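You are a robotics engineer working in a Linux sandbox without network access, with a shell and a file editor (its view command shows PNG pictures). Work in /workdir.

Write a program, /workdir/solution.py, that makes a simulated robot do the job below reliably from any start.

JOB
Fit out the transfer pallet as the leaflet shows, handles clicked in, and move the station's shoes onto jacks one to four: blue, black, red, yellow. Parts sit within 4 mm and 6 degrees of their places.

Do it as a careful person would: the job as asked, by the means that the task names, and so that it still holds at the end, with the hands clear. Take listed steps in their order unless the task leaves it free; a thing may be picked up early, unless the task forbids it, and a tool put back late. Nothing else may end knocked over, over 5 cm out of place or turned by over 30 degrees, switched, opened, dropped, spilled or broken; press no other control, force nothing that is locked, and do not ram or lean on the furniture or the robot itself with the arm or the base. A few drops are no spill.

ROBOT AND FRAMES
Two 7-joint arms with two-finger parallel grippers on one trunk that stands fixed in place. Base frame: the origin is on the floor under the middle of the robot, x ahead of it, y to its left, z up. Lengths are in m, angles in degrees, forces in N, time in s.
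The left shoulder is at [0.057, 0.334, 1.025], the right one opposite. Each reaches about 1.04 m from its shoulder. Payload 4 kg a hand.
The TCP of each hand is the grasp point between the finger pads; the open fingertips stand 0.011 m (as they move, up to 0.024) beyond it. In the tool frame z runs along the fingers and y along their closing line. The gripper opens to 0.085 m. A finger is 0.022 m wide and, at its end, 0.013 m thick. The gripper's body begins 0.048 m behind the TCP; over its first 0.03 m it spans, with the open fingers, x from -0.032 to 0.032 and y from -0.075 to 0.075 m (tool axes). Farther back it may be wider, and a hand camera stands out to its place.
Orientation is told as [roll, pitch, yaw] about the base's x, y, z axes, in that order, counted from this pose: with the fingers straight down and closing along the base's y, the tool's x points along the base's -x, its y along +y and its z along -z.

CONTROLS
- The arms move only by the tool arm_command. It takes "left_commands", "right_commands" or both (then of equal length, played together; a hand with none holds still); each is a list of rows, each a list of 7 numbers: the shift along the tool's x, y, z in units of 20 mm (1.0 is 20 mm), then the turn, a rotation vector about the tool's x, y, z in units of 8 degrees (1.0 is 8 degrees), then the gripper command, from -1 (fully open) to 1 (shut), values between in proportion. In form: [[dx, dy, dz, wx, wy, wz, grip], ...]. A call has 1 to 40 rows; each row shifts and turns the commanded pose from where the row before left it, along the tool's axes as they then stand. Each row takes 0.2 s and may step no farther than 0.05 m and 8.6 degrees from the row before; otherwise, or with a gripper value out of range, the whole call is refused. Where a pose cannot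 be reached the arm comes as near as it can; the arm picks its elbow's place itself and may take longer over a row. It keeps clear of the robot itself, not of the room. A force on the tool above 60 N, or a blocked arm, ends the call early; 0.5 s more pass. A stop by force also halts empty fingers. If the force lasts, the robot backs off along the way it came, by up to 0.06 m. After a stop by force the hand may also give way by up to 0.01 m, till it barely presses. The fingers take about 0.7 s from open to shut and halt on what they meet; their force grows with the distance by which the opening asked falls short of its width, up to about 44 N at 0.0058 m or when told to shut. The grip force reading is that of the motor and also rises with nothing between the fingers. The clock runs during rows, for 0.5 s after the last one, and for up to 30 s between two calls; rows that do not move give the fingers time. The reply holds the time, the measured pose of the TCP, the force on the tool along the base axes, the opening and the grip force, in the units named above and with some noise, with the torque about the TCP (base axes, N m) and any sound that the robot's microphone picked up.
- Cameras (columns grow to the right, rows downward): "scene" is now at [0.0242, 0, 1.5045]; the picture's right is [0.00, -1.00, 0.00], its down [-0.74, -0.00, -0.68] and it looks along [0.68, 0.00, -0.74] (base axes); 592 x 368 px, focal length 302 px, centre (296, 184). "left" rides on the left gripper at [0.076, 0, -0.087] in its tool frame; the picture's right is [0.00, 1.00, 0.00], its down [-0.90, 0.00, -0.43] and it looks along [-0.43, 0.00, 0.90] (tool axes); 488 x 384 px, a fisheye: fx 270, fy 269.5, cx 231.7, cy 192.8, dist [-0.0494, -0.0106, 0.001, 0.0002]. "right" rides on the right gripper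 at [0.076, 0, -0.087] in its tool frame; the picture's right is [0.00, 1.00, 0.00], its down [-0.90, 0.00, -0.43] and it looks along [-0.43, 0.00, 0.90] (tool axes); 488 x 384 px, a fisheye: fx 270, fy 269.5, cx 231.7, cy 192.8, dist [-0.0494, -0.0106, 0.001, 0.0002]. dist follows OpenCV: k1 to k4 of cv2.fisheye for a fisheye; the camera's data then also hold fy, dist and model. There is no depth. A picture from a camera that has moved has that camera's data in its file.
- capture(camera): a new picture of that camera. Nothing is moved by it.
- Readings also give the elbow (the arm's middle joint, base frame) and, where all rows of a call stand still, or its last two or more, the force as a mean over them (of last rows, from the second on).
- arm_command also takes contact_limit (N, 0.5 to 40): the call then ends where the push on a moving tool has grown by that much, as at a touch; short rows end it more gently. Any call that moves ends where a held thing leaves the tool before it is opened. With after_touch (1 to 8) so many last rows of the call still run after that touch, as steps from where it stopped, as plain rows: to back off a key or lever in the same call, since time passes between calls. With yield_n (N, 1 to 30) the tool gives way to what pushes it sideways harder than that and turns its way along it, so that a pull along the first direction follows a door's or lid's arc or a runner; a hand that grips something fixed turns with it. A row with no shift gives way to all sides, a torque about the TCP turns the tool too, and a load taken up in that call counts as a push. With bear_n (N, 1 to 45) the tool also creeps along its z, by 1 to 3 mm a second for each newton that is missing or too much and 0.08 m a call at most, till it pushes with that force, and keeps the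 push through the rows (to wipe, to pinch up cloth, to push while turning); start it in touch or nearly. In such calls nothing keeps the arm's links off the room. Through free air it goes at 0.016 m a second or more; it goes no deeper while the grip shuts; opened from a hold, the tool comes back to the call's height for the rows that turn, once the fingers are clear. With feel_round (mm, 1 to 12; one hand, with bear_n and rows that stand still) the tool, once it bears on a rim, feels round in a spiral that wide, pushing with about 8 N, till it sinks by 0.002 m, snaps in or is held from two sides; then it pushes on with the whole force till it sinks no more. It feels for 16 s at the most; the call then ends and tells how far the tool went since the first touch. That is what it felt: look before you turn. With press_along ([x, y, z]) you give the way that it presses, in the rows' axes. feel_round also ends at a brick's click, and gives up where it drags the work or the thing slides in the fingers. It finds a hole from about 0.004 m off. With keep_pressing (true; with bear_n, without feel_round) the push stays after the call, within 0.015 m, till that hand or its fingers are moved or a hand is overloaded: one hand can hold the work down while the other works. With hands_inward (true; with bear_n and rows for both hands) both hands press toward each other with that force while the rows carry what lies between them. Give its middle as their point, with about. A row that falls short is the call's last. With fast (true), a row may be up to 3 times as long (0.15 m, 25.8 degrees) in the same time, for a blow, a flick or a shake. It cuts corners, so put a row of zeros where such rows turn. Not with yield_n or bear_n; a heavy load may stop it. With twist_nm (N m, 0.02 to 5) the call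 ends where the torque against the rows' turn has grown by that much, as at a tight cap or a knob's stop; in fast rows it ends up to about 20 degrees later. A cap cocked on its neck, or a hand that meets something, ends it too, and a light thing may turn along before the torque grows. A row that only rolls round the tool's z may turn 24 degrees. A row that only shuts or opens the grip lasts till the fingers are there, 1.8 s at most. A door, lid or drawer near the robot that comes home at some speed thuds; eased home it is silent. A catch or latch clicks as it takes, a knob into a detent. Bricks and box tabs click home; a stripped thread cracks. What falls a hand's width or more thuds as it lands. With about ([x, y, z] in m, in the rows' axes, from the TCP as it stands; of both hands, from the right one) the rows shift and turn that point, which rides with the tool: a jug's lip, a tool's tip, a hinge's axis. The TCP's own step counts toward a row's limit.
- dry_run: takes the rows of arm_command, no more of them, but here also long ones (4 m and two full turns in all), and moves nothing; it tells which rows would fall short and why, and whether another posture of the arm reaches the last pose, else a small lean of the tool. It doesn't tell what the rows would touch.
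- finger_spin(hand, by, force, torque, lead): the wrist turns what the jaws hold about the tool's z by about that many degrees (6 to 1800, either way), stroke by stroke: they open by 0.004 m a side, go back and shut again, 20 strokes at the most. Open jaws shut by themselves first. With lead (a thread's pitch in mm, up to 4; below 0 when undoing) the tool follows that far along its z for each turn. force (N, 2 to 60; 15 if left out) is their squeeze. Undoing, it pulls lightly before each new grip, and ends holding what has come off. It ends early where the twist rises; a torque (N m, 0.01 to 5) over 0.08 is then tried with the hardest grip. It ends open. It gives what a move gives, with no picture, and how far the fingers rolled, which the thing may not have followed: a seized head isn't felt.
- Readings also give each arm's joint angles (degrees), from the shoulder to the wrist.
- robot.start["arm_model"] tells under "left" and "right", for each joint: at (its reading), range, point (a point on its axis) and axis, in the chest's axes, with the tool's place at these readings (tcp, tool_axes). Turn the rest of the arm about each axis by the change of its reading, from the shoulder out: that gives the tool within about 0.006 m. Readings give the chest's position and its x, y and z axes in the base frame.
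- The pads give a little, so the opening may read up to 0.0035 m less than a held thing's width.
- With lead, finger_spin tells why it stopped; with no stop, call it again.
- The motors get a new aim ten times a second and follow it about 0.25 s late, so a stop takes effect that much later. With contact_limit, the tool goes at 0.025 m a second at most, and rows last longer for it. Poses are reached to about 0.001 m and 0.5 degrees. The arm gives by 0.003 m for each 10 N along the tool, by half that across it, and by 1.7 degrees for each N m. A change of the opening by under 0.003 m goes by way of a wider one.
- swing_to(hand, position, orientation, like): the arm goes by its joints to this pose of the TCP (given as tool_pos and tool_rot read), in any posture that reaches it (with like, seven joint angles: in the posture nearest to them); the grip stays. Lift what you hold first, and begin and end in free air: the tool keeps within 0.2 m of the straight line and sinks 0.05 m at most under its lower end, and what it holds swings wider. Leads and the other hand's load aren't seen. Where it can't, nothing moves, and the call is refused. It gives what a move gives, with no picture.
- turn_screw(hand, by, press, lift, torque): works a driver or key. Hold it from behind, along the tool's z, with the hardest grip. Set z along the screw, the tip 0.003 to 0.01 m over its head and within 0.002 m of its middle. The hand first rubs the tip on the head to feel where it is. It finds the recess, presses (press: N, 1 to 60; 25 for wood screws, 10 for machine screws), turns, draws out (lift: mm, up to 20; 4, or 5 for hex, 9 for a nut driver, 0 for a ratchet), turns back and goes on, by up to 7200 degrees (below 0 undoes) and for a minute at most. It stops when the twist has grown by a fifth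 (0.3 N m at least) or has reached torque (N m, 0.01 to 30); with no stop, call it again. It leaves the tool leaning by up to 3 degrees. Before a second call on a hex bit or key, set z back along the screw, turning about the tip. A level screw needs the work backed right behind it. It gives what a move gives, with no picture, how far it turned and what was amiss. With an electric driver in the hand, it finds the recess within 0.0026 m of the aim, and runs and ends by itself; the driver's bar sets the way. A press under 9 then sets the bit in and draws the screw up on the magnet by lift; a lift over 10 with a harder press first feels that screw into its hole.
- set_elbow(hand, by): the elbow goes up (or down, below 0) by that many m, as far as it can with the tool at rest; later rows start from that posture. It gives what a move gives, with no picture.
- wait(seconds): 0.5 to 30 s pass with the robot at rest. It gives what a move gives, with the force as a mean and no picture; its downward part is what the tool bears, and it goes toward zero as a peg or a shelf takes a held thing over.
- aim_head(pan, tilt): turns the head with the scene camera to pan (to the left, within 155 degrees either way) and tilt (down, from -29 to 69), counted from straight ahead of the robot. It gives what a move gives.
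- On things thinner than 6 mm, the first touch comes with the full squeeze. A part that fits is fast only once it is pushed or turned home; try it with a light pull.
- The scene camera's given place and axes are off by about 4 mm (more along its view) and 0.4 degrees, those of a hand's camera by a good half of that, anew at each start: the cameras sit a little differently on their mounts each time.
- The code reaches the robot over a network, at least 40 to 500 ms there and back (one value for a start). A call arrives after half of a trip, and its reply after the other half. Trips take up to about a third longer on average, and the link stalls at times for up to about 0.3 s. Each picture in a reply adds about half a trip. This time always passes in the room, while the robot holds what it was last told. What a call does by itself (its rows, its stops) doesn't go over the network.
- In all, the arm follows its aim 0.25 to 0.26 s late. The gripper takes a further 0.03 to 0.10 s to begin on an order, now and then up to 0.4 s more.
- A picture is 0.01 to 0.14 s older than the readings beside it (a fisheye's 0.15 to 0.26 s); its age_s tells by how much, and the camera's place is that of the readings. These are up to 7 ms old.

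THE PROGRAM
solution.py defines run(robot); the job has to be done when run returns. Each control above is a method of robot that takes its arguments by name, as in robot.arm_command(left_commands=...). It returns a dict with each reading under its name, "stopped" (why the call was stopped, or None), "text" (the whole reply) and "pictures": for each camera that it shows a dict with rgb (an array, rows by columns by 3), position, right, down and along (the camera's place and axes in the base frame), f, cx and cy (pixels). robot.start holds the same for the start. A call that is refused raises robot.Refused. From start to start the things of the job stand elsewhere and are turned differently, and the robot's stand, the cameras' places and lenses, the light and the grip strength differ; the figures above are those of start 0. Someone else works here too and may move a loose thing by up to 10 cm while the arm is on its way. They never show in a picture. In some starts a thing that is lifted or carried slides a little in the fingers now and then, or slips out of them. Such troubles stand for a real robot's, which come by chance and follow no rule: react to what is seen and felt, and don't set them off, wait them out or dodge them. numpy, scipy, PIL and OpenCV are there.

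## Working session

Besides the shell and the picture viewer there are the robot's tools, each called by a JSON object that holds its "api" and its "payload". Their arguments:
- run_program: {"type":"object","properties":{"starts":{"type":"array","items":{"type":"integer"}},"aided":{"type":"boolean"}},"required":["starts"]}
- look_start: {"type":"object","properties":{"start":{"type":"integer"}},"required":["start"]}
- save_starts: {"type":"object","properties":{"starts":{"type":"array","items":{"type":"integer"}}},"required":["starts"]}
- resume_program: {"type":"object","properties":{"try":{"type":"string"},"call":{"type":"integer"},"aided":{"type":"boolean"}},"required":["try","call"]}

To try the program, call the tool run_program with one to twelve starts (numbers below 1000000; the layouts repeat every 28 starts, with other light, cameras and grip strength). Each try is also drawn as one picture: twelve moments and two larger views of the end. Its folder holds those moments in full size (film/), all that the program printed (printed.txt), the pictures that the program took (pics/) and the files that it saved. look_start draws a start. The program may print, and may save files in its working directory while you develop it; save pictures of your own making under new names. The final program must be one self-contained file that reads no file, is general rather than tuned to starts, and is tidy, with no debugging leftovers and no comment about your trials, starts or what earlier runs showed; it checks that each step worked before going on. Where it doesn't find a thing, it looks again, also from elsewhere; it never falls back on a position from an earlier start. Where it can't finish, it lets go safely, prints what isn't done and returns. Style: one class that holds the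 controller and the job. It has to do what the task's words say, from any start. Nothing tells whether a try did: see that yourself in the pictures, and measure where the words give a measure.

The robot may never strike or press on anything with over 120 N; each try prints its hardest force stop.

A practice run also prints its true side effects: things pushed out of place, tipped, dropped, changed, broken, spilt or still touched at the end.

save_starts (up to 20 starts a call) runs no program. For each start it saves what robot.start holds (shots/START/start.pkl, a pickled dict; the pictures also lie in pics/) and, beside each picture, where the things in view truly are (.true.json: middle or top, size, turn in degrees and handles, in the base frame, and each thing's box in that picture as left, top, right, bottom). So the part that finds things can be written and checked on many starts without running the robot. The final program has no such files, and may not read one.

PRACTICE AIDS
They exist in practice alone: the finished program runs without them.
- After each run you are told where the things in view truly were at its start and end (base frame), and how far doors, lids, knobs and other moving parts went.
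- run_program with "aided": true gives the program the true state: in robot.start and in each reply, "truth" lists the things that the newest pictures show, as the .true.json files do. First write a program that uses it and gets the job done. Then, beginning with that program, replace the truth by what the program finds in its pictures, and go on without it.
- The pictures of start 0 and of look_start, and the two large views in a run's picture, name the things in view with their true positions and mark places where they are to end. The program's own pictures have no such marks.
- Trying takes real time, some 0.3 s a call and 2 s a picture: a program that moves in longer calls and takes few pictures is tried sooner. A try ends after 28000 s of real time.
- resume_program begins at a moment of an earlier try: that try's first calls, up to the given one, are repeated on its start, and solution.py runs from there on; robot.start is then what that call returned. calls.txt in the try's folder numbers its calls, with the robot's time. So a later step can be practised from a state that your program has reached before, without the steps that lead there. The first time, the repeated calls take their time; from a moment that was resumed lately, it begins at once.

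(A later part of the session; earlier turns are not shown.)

```bash
cd /workdir && cat src/40_arm.py src/45_grips.py; cat dev/trace.py
```

```text
# ---------------------------------------------------------------- the arms

HANDS = ('left', 'right')
OTHER = {'left': 'right', 'right': 'left'}
SIDE = {'left': 1, 'right': -1}
FINGERS_DOWN = np.diag([-1.0, 1.0, -1.0])       # the tool's axes when its orientation reads zero
UPPER_ARM, FOREARM, WRIST, REACH = 0.4208, 0.3143, 0.310, 0.718


def shoulder(hand):
    return np.array([0.059, 0.334 * SIDE[hand], 1.025])


def angle_about(axis, a, b):
    return np.degrees(np.arctan2((np.cross(a, b) * axis).sum(axis=-1), (a * b).sum(axis=-1)))


def posture(hand, tools):
    """With the elbow up: the wrist's distance from the shoulder, and its roll, bend and twist in degrees."""
    pointer = tools[..., :3, 2]
    out = tools[..., :3, 3] - WRIST * pointer - shoulder(hand)
    distance = np.linalg.norm(out, axis=-1, keepdims=True)
    side = unit(np.cross(UP, out))
    along = (distance ** 2 + UPPER_ARM ** 2 - FOREARM ** 2) / (2 * distance)
    elbow = along * unit(out) + np.sqrt(np.maximum(UPPER_ARM ** 2 - along ** 2, 0)) * np.cross(unit(out), side)
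    forearm = unit(out - elbow)
    hinge = unit(np.cross(forearm, pointer))
    return (distance[..., 0], angle_about(forearm, side, hinge), angle_about(hinge, forearm, pointer),
            angle_about(pointer, hinge, -tools[..., :3, 1]))


def strain(hand, tools):
    """How awkward tool poses are for an arm; infinite where it cannot take them."""
    distance, roll, bend, twist = posture(hand, tools)
    cost = (ramp(distance, 0.66, REACH) ** 2 + ramp(distance, 0.45, 0.3) + ramp(bend, 90, 110) + ramp(bend, 30, 10)
            + ramp(np.abs(roll), 60, 120) + (twist / 160) ** 2)
    able = (distance < REACH) & (distance > 0.3) & (bend < 110) & (bend > 10) & (np.abs(roll) < 120) & (np.abs(twist) < 160)
    return np.where(able, cost, np.inf)


def within_reach(hand, tool):
    """The pose, drawn level toward the shoulder if it lies too far out."""
    out = tool[:3, 3] - WRIST * tool[:3, 2] - shoulder(hand)
    excess = np.linalg.norm(out[:2]) - np.sqrt(max((REACH + 0.004) ** 2 - out[2] ** 2, 0))
    return shifted(tool, -max(excess, 0) * unit(out * (1, 1, 0)))


def sweep(start, goal, extra=0.0, stride=0.035):
    """Poses a row apart along a straight line; the tool's z takes its shortest arc, extra adds whole turns about it."""
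    axis = unit(np.cross(start[:3, 2], goal[:3, 2]))
    swing = axis * np.arccos(np.clip(start[:3, 2] @ goal[:3, 2], -1, 1))
    twist = angle_about(goal[:3, 2], spin(swing) @ start[:3, 0], goal[:3, 0]) + extra
    count = 1 + int(max(apart(start, goal)[0] / stride, np.hypot(np.degrees(np.linalg.norm(swing)), twist) / min(7.5, 800 * stride)))
    shares = np.arange(1, count + 1) / count
    return pose(start[:3, 3] + shares[:, None] * (goal - start)[:3, 3],
                spin(shares[:, None] * swing) @ start[:3, :3] @ turn('z', shares * twist))


def through(*stops, stride=0.035):
    """Poses a row apart from the first stop, which is left out, through all others."""
    return np.concatenate([sweep(start, goal, stride=stride) for start, goal in zip(stops, stops[1:])])


def course(hand, start, goal, twist, stride):
    """The way between two tool poses that suits the arm best, given the wrist's twist now: straight, or by an easy pose."""
    def trouble(path):
        distance, roll, bend, twists = posture(hand, path)
        twists = np.unwrap(np.r_[twist, twists], period=360)[1:]
        return len(path) + 10 * (ramp(distance, 0.34, 0.28) + ramp(bend, 105, 120) + ramp(bend, 15, 0) + ramp(np.abs(roll), 115, 150)
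                                 + 10 * ramp(np.abs(twists), 163, 200)).sum()

    paths = [sweep(start, goal, extra, stride) for extra in (0, -360, 360)]
    middle = (start[:3, 3] + goal[:3, 3]) / 2
    for tilt, share in product((15, 40), (0.2, 0.5, 0.8)):
        easy = pose(middle, pointing(tilt, bearing(hand, middle), share * twist + (1 - share) * posture(hand, goal)[3]))
        paths.append(through(start, easy, goal, stride=stride))
    return min(paths, key=trouble)


def bearing(hand, point):
    return np.degrees(np.arctan2(point[1] - shoulder(hand)[1], point[0] - shoulder(hand)[0]))


def home(hand):
    """Out to the side, clear of the other arm and of the head's view."""
    return pose((0.5, 0.62 * SIDE[hand], 1.02), pointing(20, 30 * SIDE[hand]))


def looking_at(point, rotation, distance):
    """The tool pose that has the point a little above the middle of its camera's picture, clear of the fingers."""
    return pose(point, rotation) @ inverse(pose(carry(CAMERA, (0, -0.08 * distance, distance))))


def vantages(hand, point, distance, floor, seed):
    """Tool poses above a floor that look at a point from all sorts of sides, the easiest first."""
    chance = np.random.default_rng(seed)
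    rotations = pointing(chance.uniform(5, 70, 600), bearing(hand, point) + chance.uniform(-80, 80, 600), chance.uniform(-100, 100, 600))
    tools = looking_at(point, rotations, distance)
    lowest = carry(tools, hand_shape(85).skin)[..., 2].min(axis=1)
    tools = shifted(tools, (tools @ CAMERA)[:, :3, 2] * (np.maximum(floor - lowest, 0) / (tools @ CAMERA)[:, 2, 2])[:, None])
    effort = strain(hand, tools) + 8 * np.linalg.norm(tools[:, :3, 3] - point, axis=1)
    return tools[np.argsort(effort)[:np.isfinite(effort).sum()]]


def unlike(hand, tools, count):
    """So many tool poses that differ as much as may be, in the order of the wrist's twist."""
    chosen = tools[thinned(np.c_[2 * (tools @ CAMERA)[:, :3, 2], tools[:, :3, 1]], count)] if len(tools) else tools
    return chosen[np.argsort(posture(hand, chosen)[3])]

# ---------------------------------------------------------------- grips

# Where a part may be pinched: a point (mm), the axis along which the fingers close, and a cost for that place.
SITES = {
    'handle': [((0, 0, 53.5), 'y', 0), ((-22, 0, 53.5), 'y', 1), ((22, 0, 53.5), 'y', 1),
               ((-18, 0, 53.5), 'z', 0.3), ((18, 0, 53.5), 'z', 0.3), ((-40, 0, 20), 'x', 1.5), ((40, 0, 20), 'x', 1.5)],
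    'post': [((0, 0, 47), 'y', 0), ((0, 0, 44.5), 'x', 0.6), ((0, 0, 18), 'y', 0.3), ((0, 0, 18), 'x', 0.4)],
    'rest': [((0, 0, 84), 'x', 0), ((0, 0, 92), 'y', 0.2), ((0, 0, 62), 'x', 0.2), ((0, 0, 62), 'y', 0.2),
             ((0, 0, 25), 'x', 0.4), ((0, 0, 25), 'y', 0.4)],
    'shoe': [*(((x, 0, 65), closing, 0.6 * (closing == 'aslant')) for x in (-6, -18, -30) for closing in ('waist', 'aslant')),
             ((-92, 0, 73), 'y', 0), ((-14, 0, 14), 'y', 1.0), ((-96, 2, 68), 'z', 0)]}
CLOSING = {'x': turn('z', 90), 'y': np.eye(3), 'z': turn('x', 90), 'waist': turn('z', 3.5), 'aslant': turn('ZX', 3.5, 7)}
SHOE_SAG = ((-120, -95, -75, -58, -46, -34, -26, -18, -8, 10),      # the x (mm) at which the pads touch a shoe, and the cost of
            (6.0, 4.0, 3.5, 6.0, 1.0, 0.0, 0.0, 0.5, 2.5, 6.0))     # the sagging or squeezing out that comes of it
DEPTHS = ((18, 0), (10, 0.1), (3, 0.5), (-3, 1.0))      # fingertips beyond the site (mm), and the cost of so shallow a grip
SLACKS = ((0.026, 0), (0.016, 0.2), (0.010, 0.6), (0.006, 0.7))     # opening beyond the part's width, and the cost of so little
APPROACH = 0.07
DETOUR, HAND_OVER, LAST_RESORT = 3.0, 3.5, 40.0        # what it costs to set a part down, to pass it on, and to see no way on
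FIELD_CORNER, FIELD_CELL, FIELD_SIZE = np.array([-0.092, 0.0, -0.40], np.float32), 0.002, (114, 56, 230)


@lru_cache(maxsize=None)
def hand_field(opening):
    """Distances (mm) from the space that the hand sweeps on its way in, over a grid on one side of the tool frame.
    They count less toward the wrist, whose place is less exact than that of the fingers."""
    grid = FIELD_CORNER + np.moveaxis(np.indices(FIELD_SIZE, np.float32), 0, -1) * np.float32(FIELD_CELL)
    field = np.full(FIELD_SIZE, 25, np.float32)
    for frame, half in zip(*hand_blocks(opening)):
        extent = np.abs(frame[:3, :3]) @ half + 0.045
        low, high = (((frame[:3, 3] + side * extent - FIELD_CORNER) / FIELD_CELL).astype(int).clip(0) for side in (-1, 1))
        near = tuple(map(slice, low, high + 1))
        outside = np.maximum(np.abs(carry(inverse(frame), grid[near])) - half, 0)
        field[near] = np.minimum(field[near], np.linalg.norm(outside, axis=-1) / MM - 20 * ramp(grid[near][..., 2], -0.07, -0.28))
    cells = 2 * round(APPROACH / FIELD_CELL / 2)
    field = minimum_filter1d(field, cells + 1, axis=2, mode='nearest', origin=-cells // 2)
    field[:, :, 0] = 25
    return field.clip(0).round().astype(np.uint8)


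def whole(opening):
    """An opening in mm, rounded to one of a few steps."""
    return np.minimum(4 * np.round(np.asarray(opening) / MM / 4), WIDEST / MM).astype(int)


def room(tools, openings, points):
    """For each tool pose and opening, the least distance (m) between the points and the hand on its way in."""
    gaps = np.zeros(len(tools))
    for k, (frame, opening) in enumerate(zip(inverse(tools).astype(np.float32), whole(openings))):
        local = carry(frame, points)
        local[:, 1] = np.abs(local[:, 1])
        cells = ((local - FIELD_CORNER) / np.float32(FIELD_CELL) + 0.5).astype(np.int32)
        gaps[k] = hand_field(opening).take(np.ravel_multi_index(cells.T, FIELD_SIZE, mode='clip')).min(initial=25) * MM
    return gaps


def intrusion(shape, frames, points):
    """For each pose of a part, how deep (m) the deepest of some points lies in it."""
    local = carry(inverse(frames), points)
    boxed = (np.abs(local - shape.middle) < np.ptp(shape.vertices, axis=0) / 2).all(axis=-1)
    nearest, depths = shape.tree.query(local[boxed])[1], np.zeros(boxed.shape)
    depths[boxed] = ((shape.skin[nearest] - local[boxed]) * shape.skin_normals[nearest]).sum(axis=1)
    return depths.max(axis=-1, initial=0)


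def pinched(shape, tips):
    """Width and middle of what lies between the pads when the fingertips are at a pose, and how much of it (square mm)
    lies flat on a pad; none counts if the two contacts are so far aslant that it would twist out."""
    points, facing = carry(inverse(tips), shape.skin), shape.skin_normals @ tips[:3, 1]
    between = (np.abs(points[:, 0]) < 0.011) & (points[:, 2] < 0) & (points[:, 2] > -0.036) & (np.abs(points[:, 1]) < 0.042)
    if between.sum() < 6:
        return 0.0, np.zeros(3), 0
    low, high = points[between, 1].min(), points[between, 1].max()
    one, other = between & (points[:, 1] < low + 0.002), between & (points[:, 1] > high - 0.002)
    opposed = np.linalg.norm(points[one, None, ::2] - points[other, ::2], axis=2).min() < 0.003 + 0.25 * (high - low)
    middle = (points[one].mean(axis=0) + points[other].mean(axis=0)) / 2 * (1, 0, 1) + (0, (high + low) / 2, 0)
    return high - low, middle, opposed * min((facing[one] < -0.88).sum(), (facing[other] > 0.88).sum()) * shape.grain ** 2


def rough_sites(kind, shape):
    """Places all over a part, for when it lies so that none of the usual ones is free."""
    points = [shape.skin[np.linalg.norm(shape.skin - seed, axis=1) < 0.025].mean(axis=0) for seed in shape.skin[thinned(shape.skin, 14)]]
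    closings = [*(CLOSING[axis] for axis in 'xyz'), *(turn('x', roll) for roll in (30, 60, 120, 150) if kind == 'shoe')]
    return [(point, closing, np.linalg.norm(point - shape.skin.mean(axis=0)) / 0.025) for point, closing in product(points, closings)]


@lru_cache(maxsize=None)
def grips_of(kind, rough=False):
    """All ways to hold a part: the tool's pose in the part's frame, the width held, and a cost."""
    shape = shape_of('leather' if kind == 'shoe' else kind)
    sites = [(np.multiply(point, MM), CLOSING[axis], cost) for point, axis, cost in SITES[kind]]
    sites += rough_sites(kind, shape) if rough else []
    angles, skews = (range(0, 360, 24), (0, -12, 12)) if rough else (range(0, 360, 10 if kind == 'shoe' else 15), (0,))
    frames, widths, costs = [], [], []
    for (point, closing, cost), angle, skew, (depth, shallow) in product(sites, angles, skews, DEPTHS[rough:]):
        tips = pose(point, closing @ turn('YX', angle, skew)) @ pose((0, 0, depth * MM))
        if point[0] < -0.06 and abs(tips[0, 2]) > 0.72:       # taken end on, a shoe's tapering toe squeezes out
            continue
        width, middle, touching = pinched(shape, tips)
        tool = tips @ pose((0, middle[1], -fingertip(width)))
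        if kind == 'shoe':
            cost += np.interp(carry(tips, middle)[0] / MM, *SHOE_SAG) + 1.5 * ramp(abs(tips[0, 2]), 0.5, 0.15)
        if touching > 20 and width < 0.072 and room(tool[None], [width + 0.012], shape.skin)[0] >= 0.003:
            frames += [tool, tool @ pose(rotation=turn('z', 180))]
            widths += [width] * 2
            costs += [cost + shallow + abs(skew) / 5 + 0.8 * ramp(touching, 160, 20)] * 2
    return SimpleNamespace(frames=np.array(frames), widths=np.array(widths), costs=np.array(costs), margin=0.002 if rough else 0.004)


def rate(grips, frame, obstacles, bench, wanted=True, release=False):
    """What it costs each hand to grip a part that rests at a pose, or to release it there, and the best opening for each grip."""
    tools, margin = frame @ grips.frames, min(grips.margin, 0.002) if release else grips.margin
    costs = np.array([strain(hand, tools) for hand in HANDS]) + 0.25 * (np.degrees(np.arccos(-tools[:, 2, 2].clip(-1, 1))) / 45) ** 2
    usable = np.flatnonzero((np.isfinite(costs) & wanted).any(axis=0))
    lowest = np.array([carry(tools[k], hand_shape(whole(grips.widths[k]).item()).skin)[:, 2].min() for k in usable]) - bench
    usable, lowest = usable[lowest > grips.margin - 0.003], lowest[lowest > grips.margin - 0.003]
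    obstacles = obstacles[np.linalg.norm(obstacles - frame[:3, 3], axis=1) < 0.32]
    crowding, openings = np.full(len(tools), np.inf), np.zeros(len(tools))
    for slack, price in SLACKS[:3 + release]:
        todo = crowding[usable] > price + 0.1
        opening = whole(grips.widths[usable[todo]] + slack) * MM
        gaps = room(tools[usable[todo]], opening, obstacles)
        cost = np.where(gaps >= margin, price + 3 * ramp(gaps, 0.014, 0.002) ** 2 + 0.5 * ramp(lowest[todo], 0.005, 0), np.inf)
        better = cost < crowding[usable[todo]]
        crowding[usable[todo][better]], openings[usable[todo][better]] = cost[better], opening[better]
    return costs + crowding, openings


def alike(frames, frame, distance=0.012, degrees=20):
    return ((np.linalg.norm(frames[..., :3, 3] - frame[:3, 3], axis=-1) < distance)
            & ((frames[..., :3, :3] * frame[:3, :3]).sum(axis=(-1, -2)) > 1 + 2 * np.cos(np.radians(degrees))))


def varied(grips, costs, count=70):
    """Indices of the cheapest grips, leaving out those much like a cheaper one."""
    left, chosen = np.argsort(costs)[:np.isfinite(costs).sum()], []
    while len(left) and len(chosen) < count:
        chosen.append(left[0])
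        left = left[~alike(grips.frames[left], grips.frames[left[0]])]
    return np.array(chosen, int)


def reaching_over(hand, tools):
    """How awkward tool poses are for an arm that has to keep to its own side of the other."""
    own_side = -SIDE[hand] * tools[..., 1, 2]
    return np.where(own_side > 0.15, strain(hand, tools) + 2 * ramp(own_side, 0.6, 0.15) + 4 * ramp(tools[..., 2, 2], -0.3, 0.5), np.inf)


def meetings(giver, spots, spot_costs, given, given_costs, taken, taken_costs):
    """For some of the giving hand's grips, the cheapest way to pass a part on at one of some poses: what that and the other
    hand's grip cost, both grips' indices and the pose."""
    def gaps(moving, some, standing, one):
        skin = carry(standing.frames[one], hand_shape(whole(standing.widths[one]).item()).skin)
        return room(moving.frames[some], moving.widths[some] + SLACKS[0][0], skin)

    gives, takes = varied(given, given_costs), varied(taken, taken_costs)
    if len(gives) and len(takes):
        gap = np.minimum([gaps(taken, takes, given, g) for g in gives], np.transpose([gaps(given, gives, taken, t) for t in takes]))
        pairs = np.where(gap > 0.005 + given.margin, 3 * ramp(gap, 0.025, 0.008), np.inf) + taken_costs[takes]
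        tools = spots @ taken.frames[takes, None]
        taking = (reaching_over(OTHER[giver], tools) + reaching_over(OTHER[giver], shifted(backed(tools, APPROACH), UP * 0.02))) / 2
        for g, costs, giving in zip(gives, pairs, reaching_over(giver, spots @ given.frames[gives, None])):
            totals = costs[:, None] + (HAND_OVER + spot_costs + 0.5 * giving) + 0.5 * taking
            t, spot = np.unravel_index(totals.argmin(), totals.shape)
            yield totals[t, spot], g, takes[t], spots[spot]

import pickle, time, base64, zlib, traceback
np.set_printoptions(precision=1, suppress=True, linewidth=220)
LOG = open('log.txt', 'w')
RESUME = None
STOP_AFTER = None
STATES = None
START = None
SETBACKS, MOST_SETBACKS_DEV, FLOOR = [], 18, {}


def log(*a):
    LOG.write(' '.join(str(v) for v in a) + '\n'); LOG.flush()


def ypr(f):
    return Rotation.from_matrix(f[:3, :3]).as_euler('ZYX', degrees=True)


def vec(v, d=1):
    return '[' + ' '.join('%g' % (round(float(x), d) + 0) for x in v) + ']'


def show(f):
    return vec(f[:3, 3] * 1000, 0) + vec(ypr(f), 0)


def delta(a, b, axes=None):
    R = np.eye(3) if axes is None else axes[:3, :3]
    return vec((b - a)[:3, 3] @ R * 1000) + vec(np.degrees(spin_of(b[:3, :3] @ a[:3, :3].T)) @ R)


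class Proxy:
    def __init__(s, robot):
        s.r, s.start, s.Refused, s.n, s.t, s.pic, s.truth = robot, robot.start, robot.Refused, 0, 0, None, None

    def __getattr__(s, name):
        def call(**k):
            s.n += 1
            rep = getattr(s.r, name)(**k)
            s.t = rep.get('t', s.t)
            if name == 'capture':
                s.pic, s.truth = rep['pictures'][k['camera']], rep.get('truth')
                for t in s.truth or []:
                    kind = next((w for w in TELLTALES if w in t['name']), None)
                    if kind and t['centre'][2] < 0.1 and all(np.linalg.norm(np.subtract(t['centre'], c)) > 0.1 for c in FLOOR.setdefault(kind, [])):
                        FLOOR[kind].append(t['centre']); log('  #%d FLOOR' % s.n, kind)
            extra = [l for l in rep['text'].split('\n') if l and not l.startswith(('t:', 'left_', 'right_', 'chest', 'head', 'left joints', 'right joints', 'stops so'))]
            extra = [l for l in extra if 'as much as was asked' not in l]
            if name != 'capture' and extra:
                log('      #%d' % s.n, name, '!', ' / '.join(extra)[:300])
            return rep
        return call


def nameof(shape):
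    return next(n for n in ('handle', 'post', 'rest', 'pallet', 'station', 'rack', 'leaflet', 'leather', *SHOE_ORDER) if shape_of(n).corners is shape.corners)


DEPTH = [0]


def logged(plain, label):
    def tracked(views, shape, start, errors, axes=None):
        DEPTH[0] += 1
        try:
            seen = plain(views, shape, start, errors, axes)
        finally:
            DEPTH[0] -= 1
        if not DEPTH[0]:
            mid = pose(shape.middle)
            log('    ' + label, nameof(shape), 'pic', '+'.join(str(v.number) for v in views), 'm%.2f l%.2f c%.1f' % (seen.match, seen.like, seen.covered),
                'pads' if axes is not None else 'base', delta(start @ mid, seen.frame @ mid, axes), truth_of(nameof(shape), seen.frame @ mid) if axes is None else '')
            for v in views:
                pickle.dump((v.number, nameof(shape), start, errors, axes, seen.frame, [(nameof(t.shape), t.frame) for t in JOB.things() if t.shape.corners is not shape.corners or t.frame is not start]), TRACKS); TRACKS.flush()
        return seen
    return tracked


track, follow = logged(track, 'track'), logged(follow, 'follow')


def truth_of(name, mid):
    T = [t for t in JOB.robot.truth or [] if kind_of(name) in t['name']]
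    if not T:
        return ''
    t = min(T, key=lambda t: np.linalg.norm(mid[:3, 3] - t['centre']))
    return 'T%s y%g t%s' % (vec((mid[:3, 3] - t['centre']) * 1000), t['yaw'], t['tilt'])


TRACKS, LOOKS = open('tracks.pkl', 'wb'), open('looks.pkl', 'wb')


def wrap(name, describe=None, result=None, indent=1):
    plain = getattr(Job, name)

    def method(self, *a, **k):
        if describe:
            log('  ' * indent + '#%d t%.0f' % (self.robot.n, self.robot.t), name, describe(self, *a, **k))
        T = time.time()
        try:
            r = plain(self, *a, **k)
        except RuntimeError as e:
            if indent == 0:
                log('  SETBACK', e)
                SETBACKS.append(e)
                if len(SETBACKS) > MOST_SETBACKS_DEV:
                    raise KeyboardInterrupt
            raise
        if result:
            log('  ' * indent + '#%d' % self.robot.n, name, '->', result(self, r, *a, **k), '(%.0fs)' % (time.time() - T) if time.time() - T > 3 else '')
        return r
    setattr(Job, name, method)


def tooldesc(hand, tool):
    z = tool[:3, 2]
    return 'tilt %.0f az %.0f str %.1f' % (np.degrees(np.arccos(np.clip(-z[2], -1, 1))), np.degrees(np.arctan2(z[1], z[0])), strain(hand, tool))


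def gdesc(g):
    return 'at %s z %s y %s w %.0f o %.0f' % (vec(carry(g.frame, (0, 0, fingertip(g.width))) * 1000, 0), vec(g.frame[:3, 2]), vec(g.frame[:3, 1]), g.width * 1000, g.opening * 1000)


def senddesc(s, r, hand, poses, **k):
    return '%s n%d %s %s F%s w%.1f %s' % (hand, len(poses), 'ok' if r else 'STOP', vec(s.measured(hand)[:3, 3] * 1000, 1), vec(s.force(hand)), s.width(hand) * 1000, k.get('contact_limit', ''))


def snapshot(s):
    state = {k: v for k, v in vars(s).items() if k not in ('robot', 'reply', 'parts', 'fixtures')}
    state['parts'] = [{k: (getattr(v, 'warp', None) if k == 'seeming' else v) for k, v in vars(p).items() if k != 'shape'} for p in s.parts]
    state['fixtures'] = {n: {k: v for k, v in vars(f).items() if k != 'shape'} for n, f in s.fixtures.items()}
    state['inland'] = s.inland.astype(np.float16)
    state['n'] = s.robot.n
    open('state%04d.z' % s.robot.n, 'wb').write(zlib.compress(pickle.dumps(state)))


step0, look0 = Job.step, Job.look


def step(s):
    for p in s.parts:
        if DROP and p.frame is None and 0 < p.searches < MOST_SEARCHES and len(FLOOR.get(p.kind, [])) > sum(q.searches >= MOST_SEARCHES for q in s.lost(p.kind)):
            p.searches = MOST_SEARCHES
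    snapshot(s)
    if STOP_AFTER and s.robot.n > STOP_AFTER:
        raise KeyboardInterrupt
    return step0(s)


def look(s, camera):
    v = look0(s, camera)
    v.number = s.robot.n
    pickle.dump((v.number, {k: x for k, x in s.robot.pic.items() if k != 'rgb'}, camera, v.frame, v.gain, dict(s.aim), {h: s.width(h) for h in HANDS},
                 {h: s.reply[h + '_elbow'] for h in HANDS}, [(nameof(t.shape), t.frame) for t in s.things()], s.robot.truth, s.bench), LOOKS); LOOKS.flush()
    return v


Job.step, Job.look = step, look
VERBOSE = False
send0 = Job.send


DROP = 0
LUCK = np.random.default_rng()


def send(s, hand, poses, **k):
    if s.load(hand) and len(poses) > 9 and not k and np.ptp(poses[:, :2, 3], axis=0).max() > 0.08 and LUCK.random() < DROP * (2 if s.load(hand).kind == 'shoe' else 1):
        cut = LUCK.integers(2, len(poses) - 1)
        send0(s, hand, poses[:cut])
        log('  #%d INJECT' % s.robot.n, show(s.load(hand).frame))
        rows = [[0] * 6 + [max(-1, 1 - 2 * (s.width(hand) + 0.014) / WIDEST)]] * 3 + [[0] * 6 + [1]] * 2
        s.take(s.robot.arm_command(**{hand + '_commands': rows}))
        s.feel_load(hand)
        poses = poses[cut:]
    r = send0(s, hand, poses, **k)
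    if VERBOSE or not r:
        log('      #%d' % s.robot.n, senddesc(s, r, hand, poses, **k))
    return r


Job.send = send
wrap('unwind', lambda s, hand: '%s %s' % (hand, s.reply[hand + '_joint angles']), lambda s, r, hand: s.reply[hand + '_joint angles'], 2)
wrap('sight_load', None, lambda s, r, p: 'hold vs grip ' + delta(inverse(p.grip) @ pose(p.shape.middle), p.hold @ pose(p.shape.middle)) + ' ' + truth_of(p.name, p.frame @ pose(p.shape.middle)) + ' UNSURE' * bool(p.unsure), 2)
wrap('survey', lambda s: '', lambda s, r: '\n' + '\n'.join('     %s %s' % (nameof(t.shape), show(t.frame)) for t in s.things()), 0)
wrap('fetch', lambda s, p, plan: '%s %s cost %.1f ' % (p.name, show(p.frame), plan.cost) + ('%s %s %s' % (plan.hand, gdesc(plan.grip), tooldesc(plan.hand, p.frame @ plan.grip.frame)) if np.isfinite(plan.cost) else ''), None, 0)
wrap('deliver', lambda s, p: p.name, None, 0)
wrap('search', lambda s, p: p.name, lambda s, r, p: ' '.join(q.name for q in s.parts if q.frame is None) + '| ' + (show(p.frame) if p.frame is not None else ''), 0)
wrap('check', lambda s: '', None, 0)
wrap('hand_over', lambda s, p, plan: 'cost %.1f %s' % (plan.cost, gdesc(plan.taking)))
wrap('set_down', lambda s, p, plan: 'cost %.1f %s %s %s' % (plan.cost, plan.target.base, show(plan.target.frame), tooldesc(p.hand, plan.target.frame @ inverse(p.hold))))
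wrap('insert', None, lambda s, r, p, seat, *a: '%s %s' % (r, delta(seat, p.frame)), 2)
wrap('lose', lambda s, p: '%s %s' % (p.name, show(p.frame) if p.frame is not None else ''), None, 2)
wrap('abandon', lambda s, p: p.name)
wrap('inspect', lambda s, p: p.name)
wrap('measure_load', None, lambda s, r, p: '%s hold vs grip %s %s bar %.2f' % (r, delta(inverse(p.grip) @ pose(p.shape.middle), p.hold @ pose(p.shape.middle)), truth_of(p.name, p.frame @ pose(p.shape.middle)), p.bar), 2)
wrap('press', lambda s, p: p.name, lambda s, r, p: p.clicked, 0)
wrap('push', lambda s, p, plan: '%s %s cost %.1f at %s %s %s' % (p.name, vec(plan.way * 1000, 0), plan.cost, vec(carry(plan.tool, (0, 0, 0.025)) * 1000, 0), plan.hand, tooldesc(plan.hand, plan.tool)))
wrap('attach', None, lambda s, r, hand, p, g: 'grip force %s width %.1f bar %.2f' % (s.reply[hand + '_grasp_force'], s.width(hand) * 1000, p.bar), 2)
refit0 = Job.refit


def refit(s, views, name, errors):
    before = s.fixtures[name].frame
    r = refit0(s, views, name, errors)
    log('    refit', name, r, delta(before, s.fixtures[name].frame))
    return r


Job.refit = refit


def verdict(j):
    if not j.robot.truth:
        return
    T = j.robot.capture(camera='scene')['truth']
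    y0 = round(j.fixtures['pallet'].frame[1, 3] / 0.05 - 0.1) * 0.05 + 0.005
    out = []
    for name, place in PLACES:
        mid = np.array([0.76, y0, 0.764]) + carry(place, shape_of(name).middle)
        own = [t for t in T if kind_of(name) in t['name']]
        if own:
            t = min(own, key=lambda t: np.linalg.norm(mid - t['centre']))
            d, yaw = np.linalg.norm(mid - t['centre']) * 1000, t['yaw'] % 90
            out.append('%s %.0f/%.0f/%s%s' % (name[:3], d, min(yaw, 90 - yaw), t['tilt'], '!' * bool(d > 4 or min(yaw, 90 - yaw) > 5 or t['tilt'] > 5)))
    log('VERDICT', ' '.join(out))


def run(robot):
    global JOB, RESUME, START
    if STATES:
        small = cv2.resize(robot.start['pictures']['scene']['rgb'], (12, 8), interpolation=cv2.INTER_AREA).astype(float)
        _, START, RESUME = min(STATES, key=lambda s: np.abs(small - s[0]).sum())
    proxy = Proxy(robot)
    if 'left_tool_pos' not in robot.start:
        proxy.start = proxy.wait(seconds=0.5)
    JOB = j = Job(proxy)
    if RESUME:
        state = pickle.loads(zlib.decompress(base64.b64decode(RESUME)))
        for p, q in zip(j.parts, state.pop('parts')):
            vars(p).update(q)
            p.seeming = SimpleNamespace(**{**vars(p.shape), 'warp': p.seeming}) if np.shape(p.seeming)[1:] == (3,) else p.shape
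        j.fixtures = {n: SimpleNamespace(shape=shape_of(n), **f) for n, f in state.pop('fixtures').items()}
        j.robot.n += state.pop('n')
        vars(j).update(state)
        j.inland = j.inland.astype(np.float32)
        if STATES:
            j.robot.n, j.aim = 0, {h: j.measured(h) for h in HANDS}
    T = time.time()
    try:
        globals().get('experiment', Job.run)(j)
    except KeyboardInterrupt:
        pass
    except Exception:
        log(traceback.format_exc())
        raise
    try:
        verdict(j)
    except Exception:
        log(traceback.format_exc())
    log('END calls %d t %.0f real %.0f cpu %.0f' % (j.robot.n, j.robot.t, time.time() - T, time.process_time()))
```

```bash
cd /workdir && cat src/50_job.py
```

```text
# ---------------------------------------------------------------- the job

PLACES = [(name, pose(np.multiply(point, MM))) for name, point in (
    *(('handle', (0, y, -SOCKET_DEPTH)) for y in (HANDLE_Y, -HANDLE_Y)),
    *(('post', (POST_X, y, -SOCKET_DEPTH)) for y in BAYS),
    *(('rest', (REST_X, y, -SOCKET_DEPTH)) for y in BAYS),
    *((colour, (POST_X, y, PLATE_TOP - SOCKET_DEPTH)) for colour, y in zip(SHOE_ORDER, BAYS)))]
JACKS = [pose(np.multiply((POST_X, y, PLATE_TOP - STATION_SINK), MM)) for y in BAYS]
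FIXTURES = {'station': (STATION_HEIGHT, -0.1, 0.1), 'rack': (RACK_HEIGHT, -0.26, -0.1),
            'leaflet': (0, 0.1, 0.34)}      # height of the origin (mm), range of x from the pallet's (m)
STANCES = {'post': [np.eye(3)], 'rest': [np.eye(3)], 'handle': [turn('x', 88), turn('x', -88)],
           'shoe': [turn('YX', 5, 78), turn('YX', 5, -78), turn('x', 180)]}     # how parts can be left on the bench
HALF_TURN = pose(rotation=turn('z', 180))
MOST_MOVES, MOST_SEARCHES, MOST_PRESSES, MOST_SETBACKS = 14, 4, 2, 30


def kind_of(name):
    return 'shoe' if name in SHOE_ORDER else name


def seats(name, frame):
    """The poses in which a part fills a place."""
    return [frame] if name in SHOE_ORDER else [frame, frame @ HALF_TURN]


def sits(part, frame, distance=0.004, degrees=6):
    """Whether a part's middle and axes are those of a place."""
    middle = pose(part.shape.middle)
    return part.frame is not None and alike(np.array(seats(part.name, frame)) @ middle, part.frame @ middle, distance, degrees).any()


def missing(part, seen, bar=STILL):
    """Whether a part matches too poorly to be there; each false alarm about it lowers the bar."""
    return seen.match < bar - 0.1 * part.alarms


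def cheapest(plans):
    return min(plans, key=lambda plan: plan.cost, default=SimpleNamespace(cost=np.inf))


class Job:
    """The controller and the job. A step that goes wrong raises RuntimeError; the next step starts from what is then known."""

    def __init__(self, robot):
        self.robot, self.reply = robot, robot.start
        self.aim = {hand: self.measured(hand) for hand in HANDS}
        self.opening = dict.fromkeys(HANDS, WIDEST)
        self.gains = {camera: np.ones(3, np.float32) for camera in (*HANDS, 'scene')}
        self.mounts = {camera: pose() for camera in self.gains}
        self.fixtures, self.bench, self.inland = {}, BENCH_HEIGHT, None
        self.parts = [SimpleNamespace(name=name, kind=kind_of(name), shape=shape_of(name), frame=None, last=None, hunch=None, hand=None,
                                      grip=None, hold=None, seeming=None, bar=0.0, unsure=False, width=0.0, clicked=False, errand=None,
                                      moves=0, misses=0, slips=0, presses=0, pushes=0, searches=0, alarms=0, shunned=[]) for name, _ in PLACES]
        self.phantoms = []
        self.pictures, self.setbacks, self.chance = 0, 0, np.random.default_rng(0)

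    def run(self):
        checked = False
        for _ in range(200):
            try:
                if self.inland is None:
                    self.survey()
                elif self.step():
                    checked = False
                elif checked:
                    break
                else:
                    self.check()
                    checked = True
            except (RuntimeError, self.robot.Refused) as setback:
                print('Setback:', setback)
                self.setbacks += 1
                if self.setbacks > (3 if self.inland is None else MOST_SETBACKS):
                    break
        self.finish()

    def step(self):
        """Does the next thing that there is to do; False if there is none."""
        held = [part for part in self.parts if part.hand]
        lost = [part for part in self.parts if part.frame is None and part.searches < MOST_SEARCHES]
        unclicked = [part for part, (name, place) in product(self.parts, PLACES) if part.name == name == 'handle' and not part.clicked
                     and part.presses < MOST_PRESSES and sits(part, self.on_pallet(place), 0.009, 8)]
        if held:
            self.deliver(held[0])
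        elif lost:
            self.search(lost[0])
        elif unclicked:
            self.press(unclicked[0])
        elif pairs := self.next_pairs():
            self.fetch(*self.choose(pairs))
        else:
            return False
        return True

    def finish(self):
        for hand in HANDS:
            try:
                if part := self.load(hand):
                    self.abandon(part)
                self.travel(hand, home(hand))
            except (RuntimeError, self.robot.Refused) as setback:
                print('Setback:', setback)
        undone = [f'{name} at {frame[1, 3] / MM:.0f} mm from the middle' for name, frame in PLACES
                  if self.inland is None or not self.filler(name, frame)]
        print('Not done: ' + '; '.join(undone) if undone else 'The pallet is fitted out.')

    # ------------------------------------------------------------ what goes where

    def on_pallet(self, frame):
        return self.fixtures['pallet'].frame @ frame

    def filler(self, name, place):
        """The part that fills a place on the pallet."""
        return next((part for part in self.parts if part.name == name and not part.hand and sits(part, self.on_pallet(place))
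                     and (name != 'handle' or part.clicked or part.presses >= MOST_PRESSES)), None)

    def is_placed(self, part):
        return any(self.filler(name, place) is part for name, place in PLACES if name == part.name)

    def loose_parts(self):
        return [part for part in self.parts if part.frame is not None and not self.is_placed(part)]

    def strayed(self, part):
        """Whether a part lies or stands on the pallet."""
        return (np.abs(carry(inverse(self.on_pallet(pose())) @ part.frame, part.shape.middle)[:2]) < (0.1, 0.22)).all()

    def next_pairs(self):
        """Parts and places of the leaflet's first step that is not done, paired from left to right."""
        for name in dict.fromkeys(name for name, _ in PLACES):
            places = [place for own, place in PLACES if own == name and not self.filler(own, place)]
            parts = [part for part in self.loose_parts() if part.name == name and (part.moves < MOST_MOVES or part.hand)]
            if name in SHOE_ORDER:
                places = [place for place in places if all(self.filler(own, under) for own, under in PLACES
                                                           if own in ('post', 'rest') and under[1, 3] == place[1, 3])]
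            if parts and places:
                return list(zip(sorted(parts, key=lambda part: -(part.last if part.hand else part.frame)[1, 3]), places))
        return []

    def goals(self, part, place):
        depth = (18 if part.kind == 'shoe' else SOCKET_DEPTH) * MM
        return [SimpleNamespace(frame=self.on_pallet(seat), local=seat, base='pallet', depth=depth) for seat in seats(part.name, place)]

    def covering(self, part, seat):
        """Loose parts that a part would meet on its way down into a pose."""
        column = cKDTree(np.concatenate([carry(shifted(seat, UP * up), part.shape.skin) for up in (0, 0.02, 0.04)]))
        return [other for other in self.loose_parts() if other is not part
                and column.query(carry(other.frame, other.shape.skin), distance_upper_bound=0.01)[0].min() < 0.004]

    def in_the_way(self, part, place):
        """Loose parts that lie where this one is to go, or else shoes that leave the hands no room there."""
        seat = self.on_pallet(place)
        loose = self.covering(part, seat)
        shoes = [other for other in self.parts if other.kind == 'shoe' != part.kind and self.is_placed(other) and abs(other.frame[1, 3] - seat[1, 3]) < 0.1]
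        return loose or (shoes if shoes and np.isinf(self.leaving(part, self.goals(part, place), self.obstacles(part))).all() else [])

    def choose(self, pairs):
        """The part to fetch next and its plan: one of this step or, if none can go, one that keeps them from going."""
        plans = []
        for part, place in [pair for pair in pairs if self.strayed(pair[0])] or pairs:
            part = next((other for other in self.in_the_way(part, place) if other.name == part.name and other.moves < MOST_MOVES), part)
            plans.append(cheapest([] if self.in_the_way(part, place) else [self.plan(part, self.goals(part, place))]))
            plans[-1].part, plans[-1].place = part, place
            if plans[-1].cost < DETOUR:
                break
        best = cheapest(plans)
        part, place = best.part, best.place
        if best.cost > 3 * DETOUR:
            spots = np.array([part.frame[:3, 3], self.on_pallet(place)[:3, 3]])
            blocking = self.in_the_way(part, place)
            near = [other for other in self.loose_parts() if other is not part and np.linalg.norm(other.frame[:3, 3] - spots, axis=1).min() < 0.16]
            for other in blocking or sorted(near, key=lambda other: other.frame[2, 2]):
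                worth = DETOUR * (3 if other.frame[2, 2] > 0.9999 else 1.5)
                if other.moves < MOST_MOVES and (blocking or self.plan(part, self.goals(part, place), other).cost < best.cost - worth):
                    aside = self.plan(other, [], clear_of=spots)
                    if blocking or aside.cost < max(best.cost, LAST_RESORT):
                        other.errand = ([], spots)
                        return other, aside
        part.errand = (self.goals(part, place), None)
        return part, best

    # ------------------------------------------------------------ planning

    def things(self, *without):
        return [thing for thing in (*self.fixtures.values(), *self.parts)
                if thing.frame is not None and not any(thing is other for other in without)]

    def obstacles(self, *without):
        points = np.concatenate([carry(thing.frame, thing.shape.skin) for thing in self.things(*without)])
        return points[points[:, 2] > self.bench + MM].astype(np.float32)

    def whim(self, size=None):
        """Random costs that grow with the setbacks since the last success, so that what fails is not simply repeated."""
        return self.chance.uniform(0, np.clip(1.5 * (self.setbacks - 1), 0, 6), size)

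    def prices(self, part, catalog):
        """What each grip costs in each hand; those that have failed cost more."""
        prices = catalog.costs + self.whim((2, len(catalog.costs)))
        for hand, frame, price in part.shunned:
            prices[HANDS.index(hand)] += price * alike(catalog.frames, frame)
        return prices

    def leaving(self, part, goals, obstacles):
        """What it costs each hand to leave a part at a goal with each grip."""
        return np.min([rate(grips_of(part.kind), goal.frame, obstacles, self.bench, release=True)[0] for goal in goals], axis=0)

    def meeting_spots(self, part):
        """A part in all attitudes between the arms."""
        return pose((self.fixtures['pallet'].frame[0, 3] - 0.11, 0, self.bench + 0.16), ATTITUDES) @ pose(-part.shape.middle)

    def plan(self, part, goals, ignored=None, clear_of=None):
        """The cheapest first leg of a part's way to a goal: there at once, to a place to take it up anew, or to the other hand.
        Failing all that, any grip that lifts it."""
        obstacles, catalog = self.obstacles(part, ignored), grips_of(part.kind)
        prices, spots = self.prices(part, catalog), self.meeting_spots(part)
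        if part.hand:
            actual = inverse(part.hold)
            grips = SimpleNamespace(frames=(part.grip if alike(actual, part.grip, 0.004, 4) else actual)[None], widths=np.array([part.width]), margin=0.001)
            costs, openings = np.where(np.array(HANDS) == part.hand, 0, np.inf)[:, None], [0.0]
        else:
            grips = catalog
            costs, openings = rate(catalog, part.frame, obstacles, self.bench)
            costs += prices

        def grip(chosen, k, opening):
            return SimpleNamespace(frame=chosen.frames[k], width=chosen.widths[k], opening=opening)

        def tipping(frames):        # a part that has swung in the fingers swings on when it is tipped
            swung = ramp(apart(actual, part.grip)[1], 8, 25) if part.hand else 0
            return swung * np.degrees(np.arccos((frames[..., 2, :3] @ part.frame[2, :3]).clip(-1, 1))) / 5

        def carried(target, afterwards):
            there, releases = rate(grips, target.frame, obstacles, self.bench, np.isfinite(costs), True)
            side, k = np.unravel_index((costs + there).argmin(), costs.shape)
            return SimpleNamespace(cost=(costs + there)[side, k] + tipping(target.frame) + afterwards + self.whim(), hand=HANDS[side],
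                                   grip=grip(grips, k, openings[k]), target=target, release=releases[k], taking=None)

        best = cheapest([carried(goal, 0) for goal in goals])
        if best.cost > DETOUR + 1 and np.isfinite(costs).any():
            finishing = self.leaving(part, goals, obstacles) if goals else 0 * prices
            onward = prices + (finishing if goals else np.inf)
            parks = [(park, prices + rate(catalog, park.frame, obstacles, self.bench)[0]) for park in self.parks(part, obstacles, clear_of)]
            for further in (False, True):
                for side, hand in enumerate(HANDS if further else ()):
                    handy = np.min([prices + 2, *(there for _, there in parks)], axis=0)
                    for cost, k, _, _ in meetings(hand, spots, 0, catalog, handy[side], catalog, onward[1 - side]):
                        finishing[side, k] = min(finishing[side, k], cost)
                    onward = np.minimum(onward, prices + finishing)
                for park, there in parks:
                    afterwards = DETOUR + park.price + min((there + finishing).min(), LAST_RESORT + 10 * abs(park.frame[1, 3]))
                    best, onward = cheapest([best, carried(park, afterwards)]), np.minimum(onward, there + afterwards)
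                for side, hand in enumerate(HANDS):
                    if costs[side].min() + HAND_OVER + onward[1 - side].min() < best.cost:
                        for cost, k, taken, spot in meetings(hand, spots, tipping(spots), grips, costs[side], catalog, onward[1 - side]):
                            taking = grip(catalog, taken, min(catalog.widths[taken] + SLACKS[0][0], WIDEST))
                            best = cheapest([best, SimpleNamespace(cost=costs[side, k] + cost + self.whim(), hand=hand,
                                                                   grip=grip(grips, k, openings[k]), target=spot, taking=taking)])
                if best.cost < 5 * DETOUR or not goals:
                    break
        if best.cost > LAST_RESORT and not part.hand:
            rough = grips_of(part.kind, True)
            costs, openings = rate(rough, part.frame, obstacles, self.bench)
            costs += self.prices(part, rough)
            side, k = np.unravel_index(costs.argmin(), costs.shape)
            best = cheapest([best, SimpleNamespace(cost=costs[side, k] + 2 * LAST_RESORT, hand=HANDS[side], grip=grip(rough, k, openings[k]))])
        return best

    def parks(self, part, obstacles, clear_of):
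        """Where a part can wait: a shoe on a free jack of the station, any part on a free spot of the bench, or where it was."""
        def nuisance(points):
            return 0 if clear_of is None else 20 * ramp(np.linalg.norm((points[..., None, :] - clear_of)[..., :2], axis=-1).min(axis=-1), 0.2, 0.08)

        tree = cKDTree(obstacles)
        resting = part.last if part.hand else part.frame
        returning = part.hand and resting[2, 2] > 0.9999 and clear_of is None
        parks = [SimpleNamespace(frame=resting, base=None, depth=0.018, price=LAST_RESORT)] if returning else []
        for jack in JACKS if part.kind == 'shoe' else ():
            frame = self.fixtures['station'].frame @ jack
            there, here = (nuisance(carry(spot, part.shape.middle)) for spot in (frame, resting))
            if (part.hand or not sits(part, frame)) and not self.covering(part, frame) and (clear_of is None or there < max(here - 2, 1)):
                parks.append(SimpleNamespace(frame=frame, local=jack, base='station', depth=0.018, price=0.4 * there))
        if part.kind in ('shoe', 'handle') and resting[2, 2] > 0.9 and (clear_of is None or parks):
            return parks
        stance = max(STANCES[part.kind], key=lambda rotation: rotation[2] @ resting[2, :3])
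        spots = PLAN[::2, ::4][self.inland[::2, ::4] > 0.04] + UP * self.bench
        prices = 2 * ramp(self.inland[plan_cells(spots)], 0.13, 0.04) + 2 * ramp(tree.query(spots + UP * 0.09, distance_upper_bound=0.1)[0], 0.1, 0.03)
        prices += nuisance(spots)
        ranks = prices + 4 * np.abs(spots[:, 1]) + 8 * ramp(spots[:, 0], 0.65, 1.0)
        outline, chosen = part.shape.probes - part.shape.middle, []
        for k in np.argsort(ranks)[:1500]:
            if len(chosen) < 4 and all(np.linalg.norm(spots[k] - spot) > 0.06 for spot in chosen):
                turns = turn('z', np.arange(0, 180, 45) * (2 if part.kind == 'shoe' else 1)) @ stance
                frames = pose(spots[k] - UP * ((part.shape.vertices - part.shape.middle) @ stance[2]).min(), turns)
                free = tree.query(carry(frames, outline), distance_upper_bound=0.02)[0].min(axis=1) > 0.012
                price = prices[k] + (0 if part.kind in ('post', 'rest') else DETOUR)
                parks += [SimpleNamespace(frame=frame @ pose(-part.shape.middle), base=None, depth=0.0, price=price) for frame in frames[free]]
                chosen += [spots[k]] * bool(free.any())
        return parks

    def way_up(self, part):
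        """Poses that lift a part: along its axis if it stands, else in four legs that are bent till neither it nor the hand catches on anything."""
        tool, body, points = self.aim[part.hand], self.body(part.hand), carry(part.frame, part.shape.probes)
        obstacles, middle, floor = self.obstacles(part), points.mean(axis=0), carry(tool, body)[:, 2].min()
        obstacles = obstacles[(np.linalg.norm((obstacles - middle)[:, :2], axis=1) < 0.2) & (obstacles[:, 2] > floor - 0.003)]
        close = obstacles[np.linalg.norm((obstacles - middle)[:, :2], axis=1) < part.shape.radius + 0.04]
        legs = np.c_[np.outer((0.01, 0.03, 0.035, 0.035), UP), np.zeros((4, 3))]

        def lifted(bends):
            steps = (np.arange(1, 25)[:, None] / 6 - np.arange(4)).clip(0, 1) @ (legs + bends)
            return pose(middle + steps[:, :3], spin(steps[:, 3:])) @ pose(-middle) @ tool

        def snags(tools):
            depths = np.r_[intrusion(part.shape, tools @ part.hold, close), floor - carry(tools[:12], body)[..., 2].min(axis=1)]
            return (depths / 0.003 - 0.3).clip(0).sum() + ramp(room(tools, [part.width] * len(tools), obstacles), 0.002, 0).sum()

        def cost(bends):
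            tools = lifted(bends)
            return snags(tools) + 0.3 * np.isinf(strain(part.hand, tools)).sum() + ((bends / leeway(30, 30, 30, 25, 25, 25)) ** 2).sum()

        bends, standing = np.zeros((4, 6)), part.frame[2, 2] > 0.93
        if standing or snags(lifted(bends)) < 2:
            return [shifted(tool, 0.03 * (part.frame[:3, 2] if standing else UP))]
        for scale in np.geomspace(1, 0.15, 25):
            changes = self.chance.normal(size=(24, 4, 6)) * scale * leeway(20, 20, 0, 12, 12, 15) * (self.chance.random((24, 4, 6)) < 0.25)
            bends = min([bends, *(bends + changes)], key=cost)
        return lifted(bends)[5::6]

    def way_out(self, part):
        """The best push along the start of a free slide that takes a part to where it can be gripped, or at least has more room."""
        points, obstacles = carry(part.frame, part.shape.probes), self.obstacles(part)
        ways = turn('z', range(0, 360, 15))[:, None, :, 0] * np.arange(0, 0.305, 0.01)[:, None]
        walls = cKDTree(obstacles[obstacles[:, 2] > points[:, 2].min() + 0.004])
        gaps = walls.query(points + ways[:, :, None], distance_upper_bound=0.03)[0].clip(0, 0.03)
        rubbing, inland = (gaps < 0.004).sum(axis=2), self.inland[plan_cells(points.mean(axis=0) + ways)]
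        free = np.minimum.accumulate((rubbing < rubbing[0, 0] + 8) & (inland >= min(inland[0, 0], 0.07)), axis=1)
        ways, gaps = (values[:, 3::3][free[:, 3::3]] for values in (ways, gaps.mean(axis=2)))
        catalog, lengths = grips_of(part.kind), np.linalg.norm(ways, axis=1)
        costs, pushes = 25 * lengths - 200 * gaps + self.whim(len(ways)) + self.chance.uniform(0, part.pushes, len(ways)), []
        gripping = {k: min((rate(catalog, shifted(part.frame, ways[k]), obstacles, self.bench)[0] + catalog.costs).min(), 15) for k in np.argsort(costs)[:50]}
        for k in sorted(gripping, key=lambda k: costs[k] + gripping[k]):
            if len(pushes) < 6 and all(unit(ways[k]) @ unit(push.way) < 0.9 for push in pushes):
                push = self.pushing(part, ways[k] * min(1, 0.09 / lengths[k]))
                push.cost, push.frees = push.cost + costs[k] + gripping[k], gripping[k] < 15
                pushes.append(push)
        return cheapest(pushes)

    def pushing(self, part, way):
        """Where the shut fingertips best stand to push a part along a level way: low, and in line with its middle."""
        points, facing = carry(part.frame, part.shape.skin), part.shape.skin_normals @ part.frame[:3, :3].T @ unit(way)
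        aside = np.abs(np.cross(points - points.mean(axis=0), unit(way))[:, 2]) / part.shape.radius
        behind = np.flatnonzero((facing < -0.4) & (aside < 0.6))
        behind = behind[thinned(points[behind], 20)]
        tips = points[behind] - 0.022 * unit(way) - 0.006 * UP
        tips[:, 2] = tips[:, 2].clip(self.bench + 0.005)
        best = self.poking(part, tips, 6 * aside[behind] + 2 * (1 + facing[behind]) + 20 * (tips[:, 2] - points[:, 2].min()), way)
        best.way = way + 0.01 * unit(way)
        return best

    def poking(self, part, points, prices, way):
        """The best hand and pose to bring the shut fingertips to one of some points and on along a way."""
        rotations = pointing(*np.meshgrid((5, 15, 25, 35, 45), range(-90, 91, 30), range(-135, 136, 45))).reshape(-1, 3, 3)
        tools = backed(pose(points[:, None], rotations), fingertip(0)).reshape(-1, 4, 4)
        costs = np.repeat(prices, len(rotations)) + 5 * (1 + tools[:, 2, 2]) + self.whim(len(tools))
        costs = costs + [np.maximum(strain(hand, tools), strain(hand, shifted(tools, way))) for hand in HANDS]
        obstacles, best = self.obstacles(part), cheapest([])
        obstacles = obstacles[np.linalg.norm(obstacles - part.frame[:3, 3], axis=1) < 0.4]
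        own, stops = carry(part.frame, part.shape.skin), np.linspace((0, 0, 0), way, 1 + int(np.linalg.norm(way) / 0.02))
        for side, k in zip(*np.unravel_index(np.argsort(costs, axis=None)[:4000], costs.shape)):
            if costs[side, k] >= best.cost:
                break
            if room(tools[k, None], [0], own)[0] > 0.002 and (gap := room(shifted(tools[k], stops), np.zeros(len(stops)), obstacles).min()):
                best = cheapest([best, SimpleNamespace(cost=costs[side, k] + 4 * ramp(gap, 0.012, 0) ** 2, hand=HANDS[side], tool=tools[k])])
        return best
```

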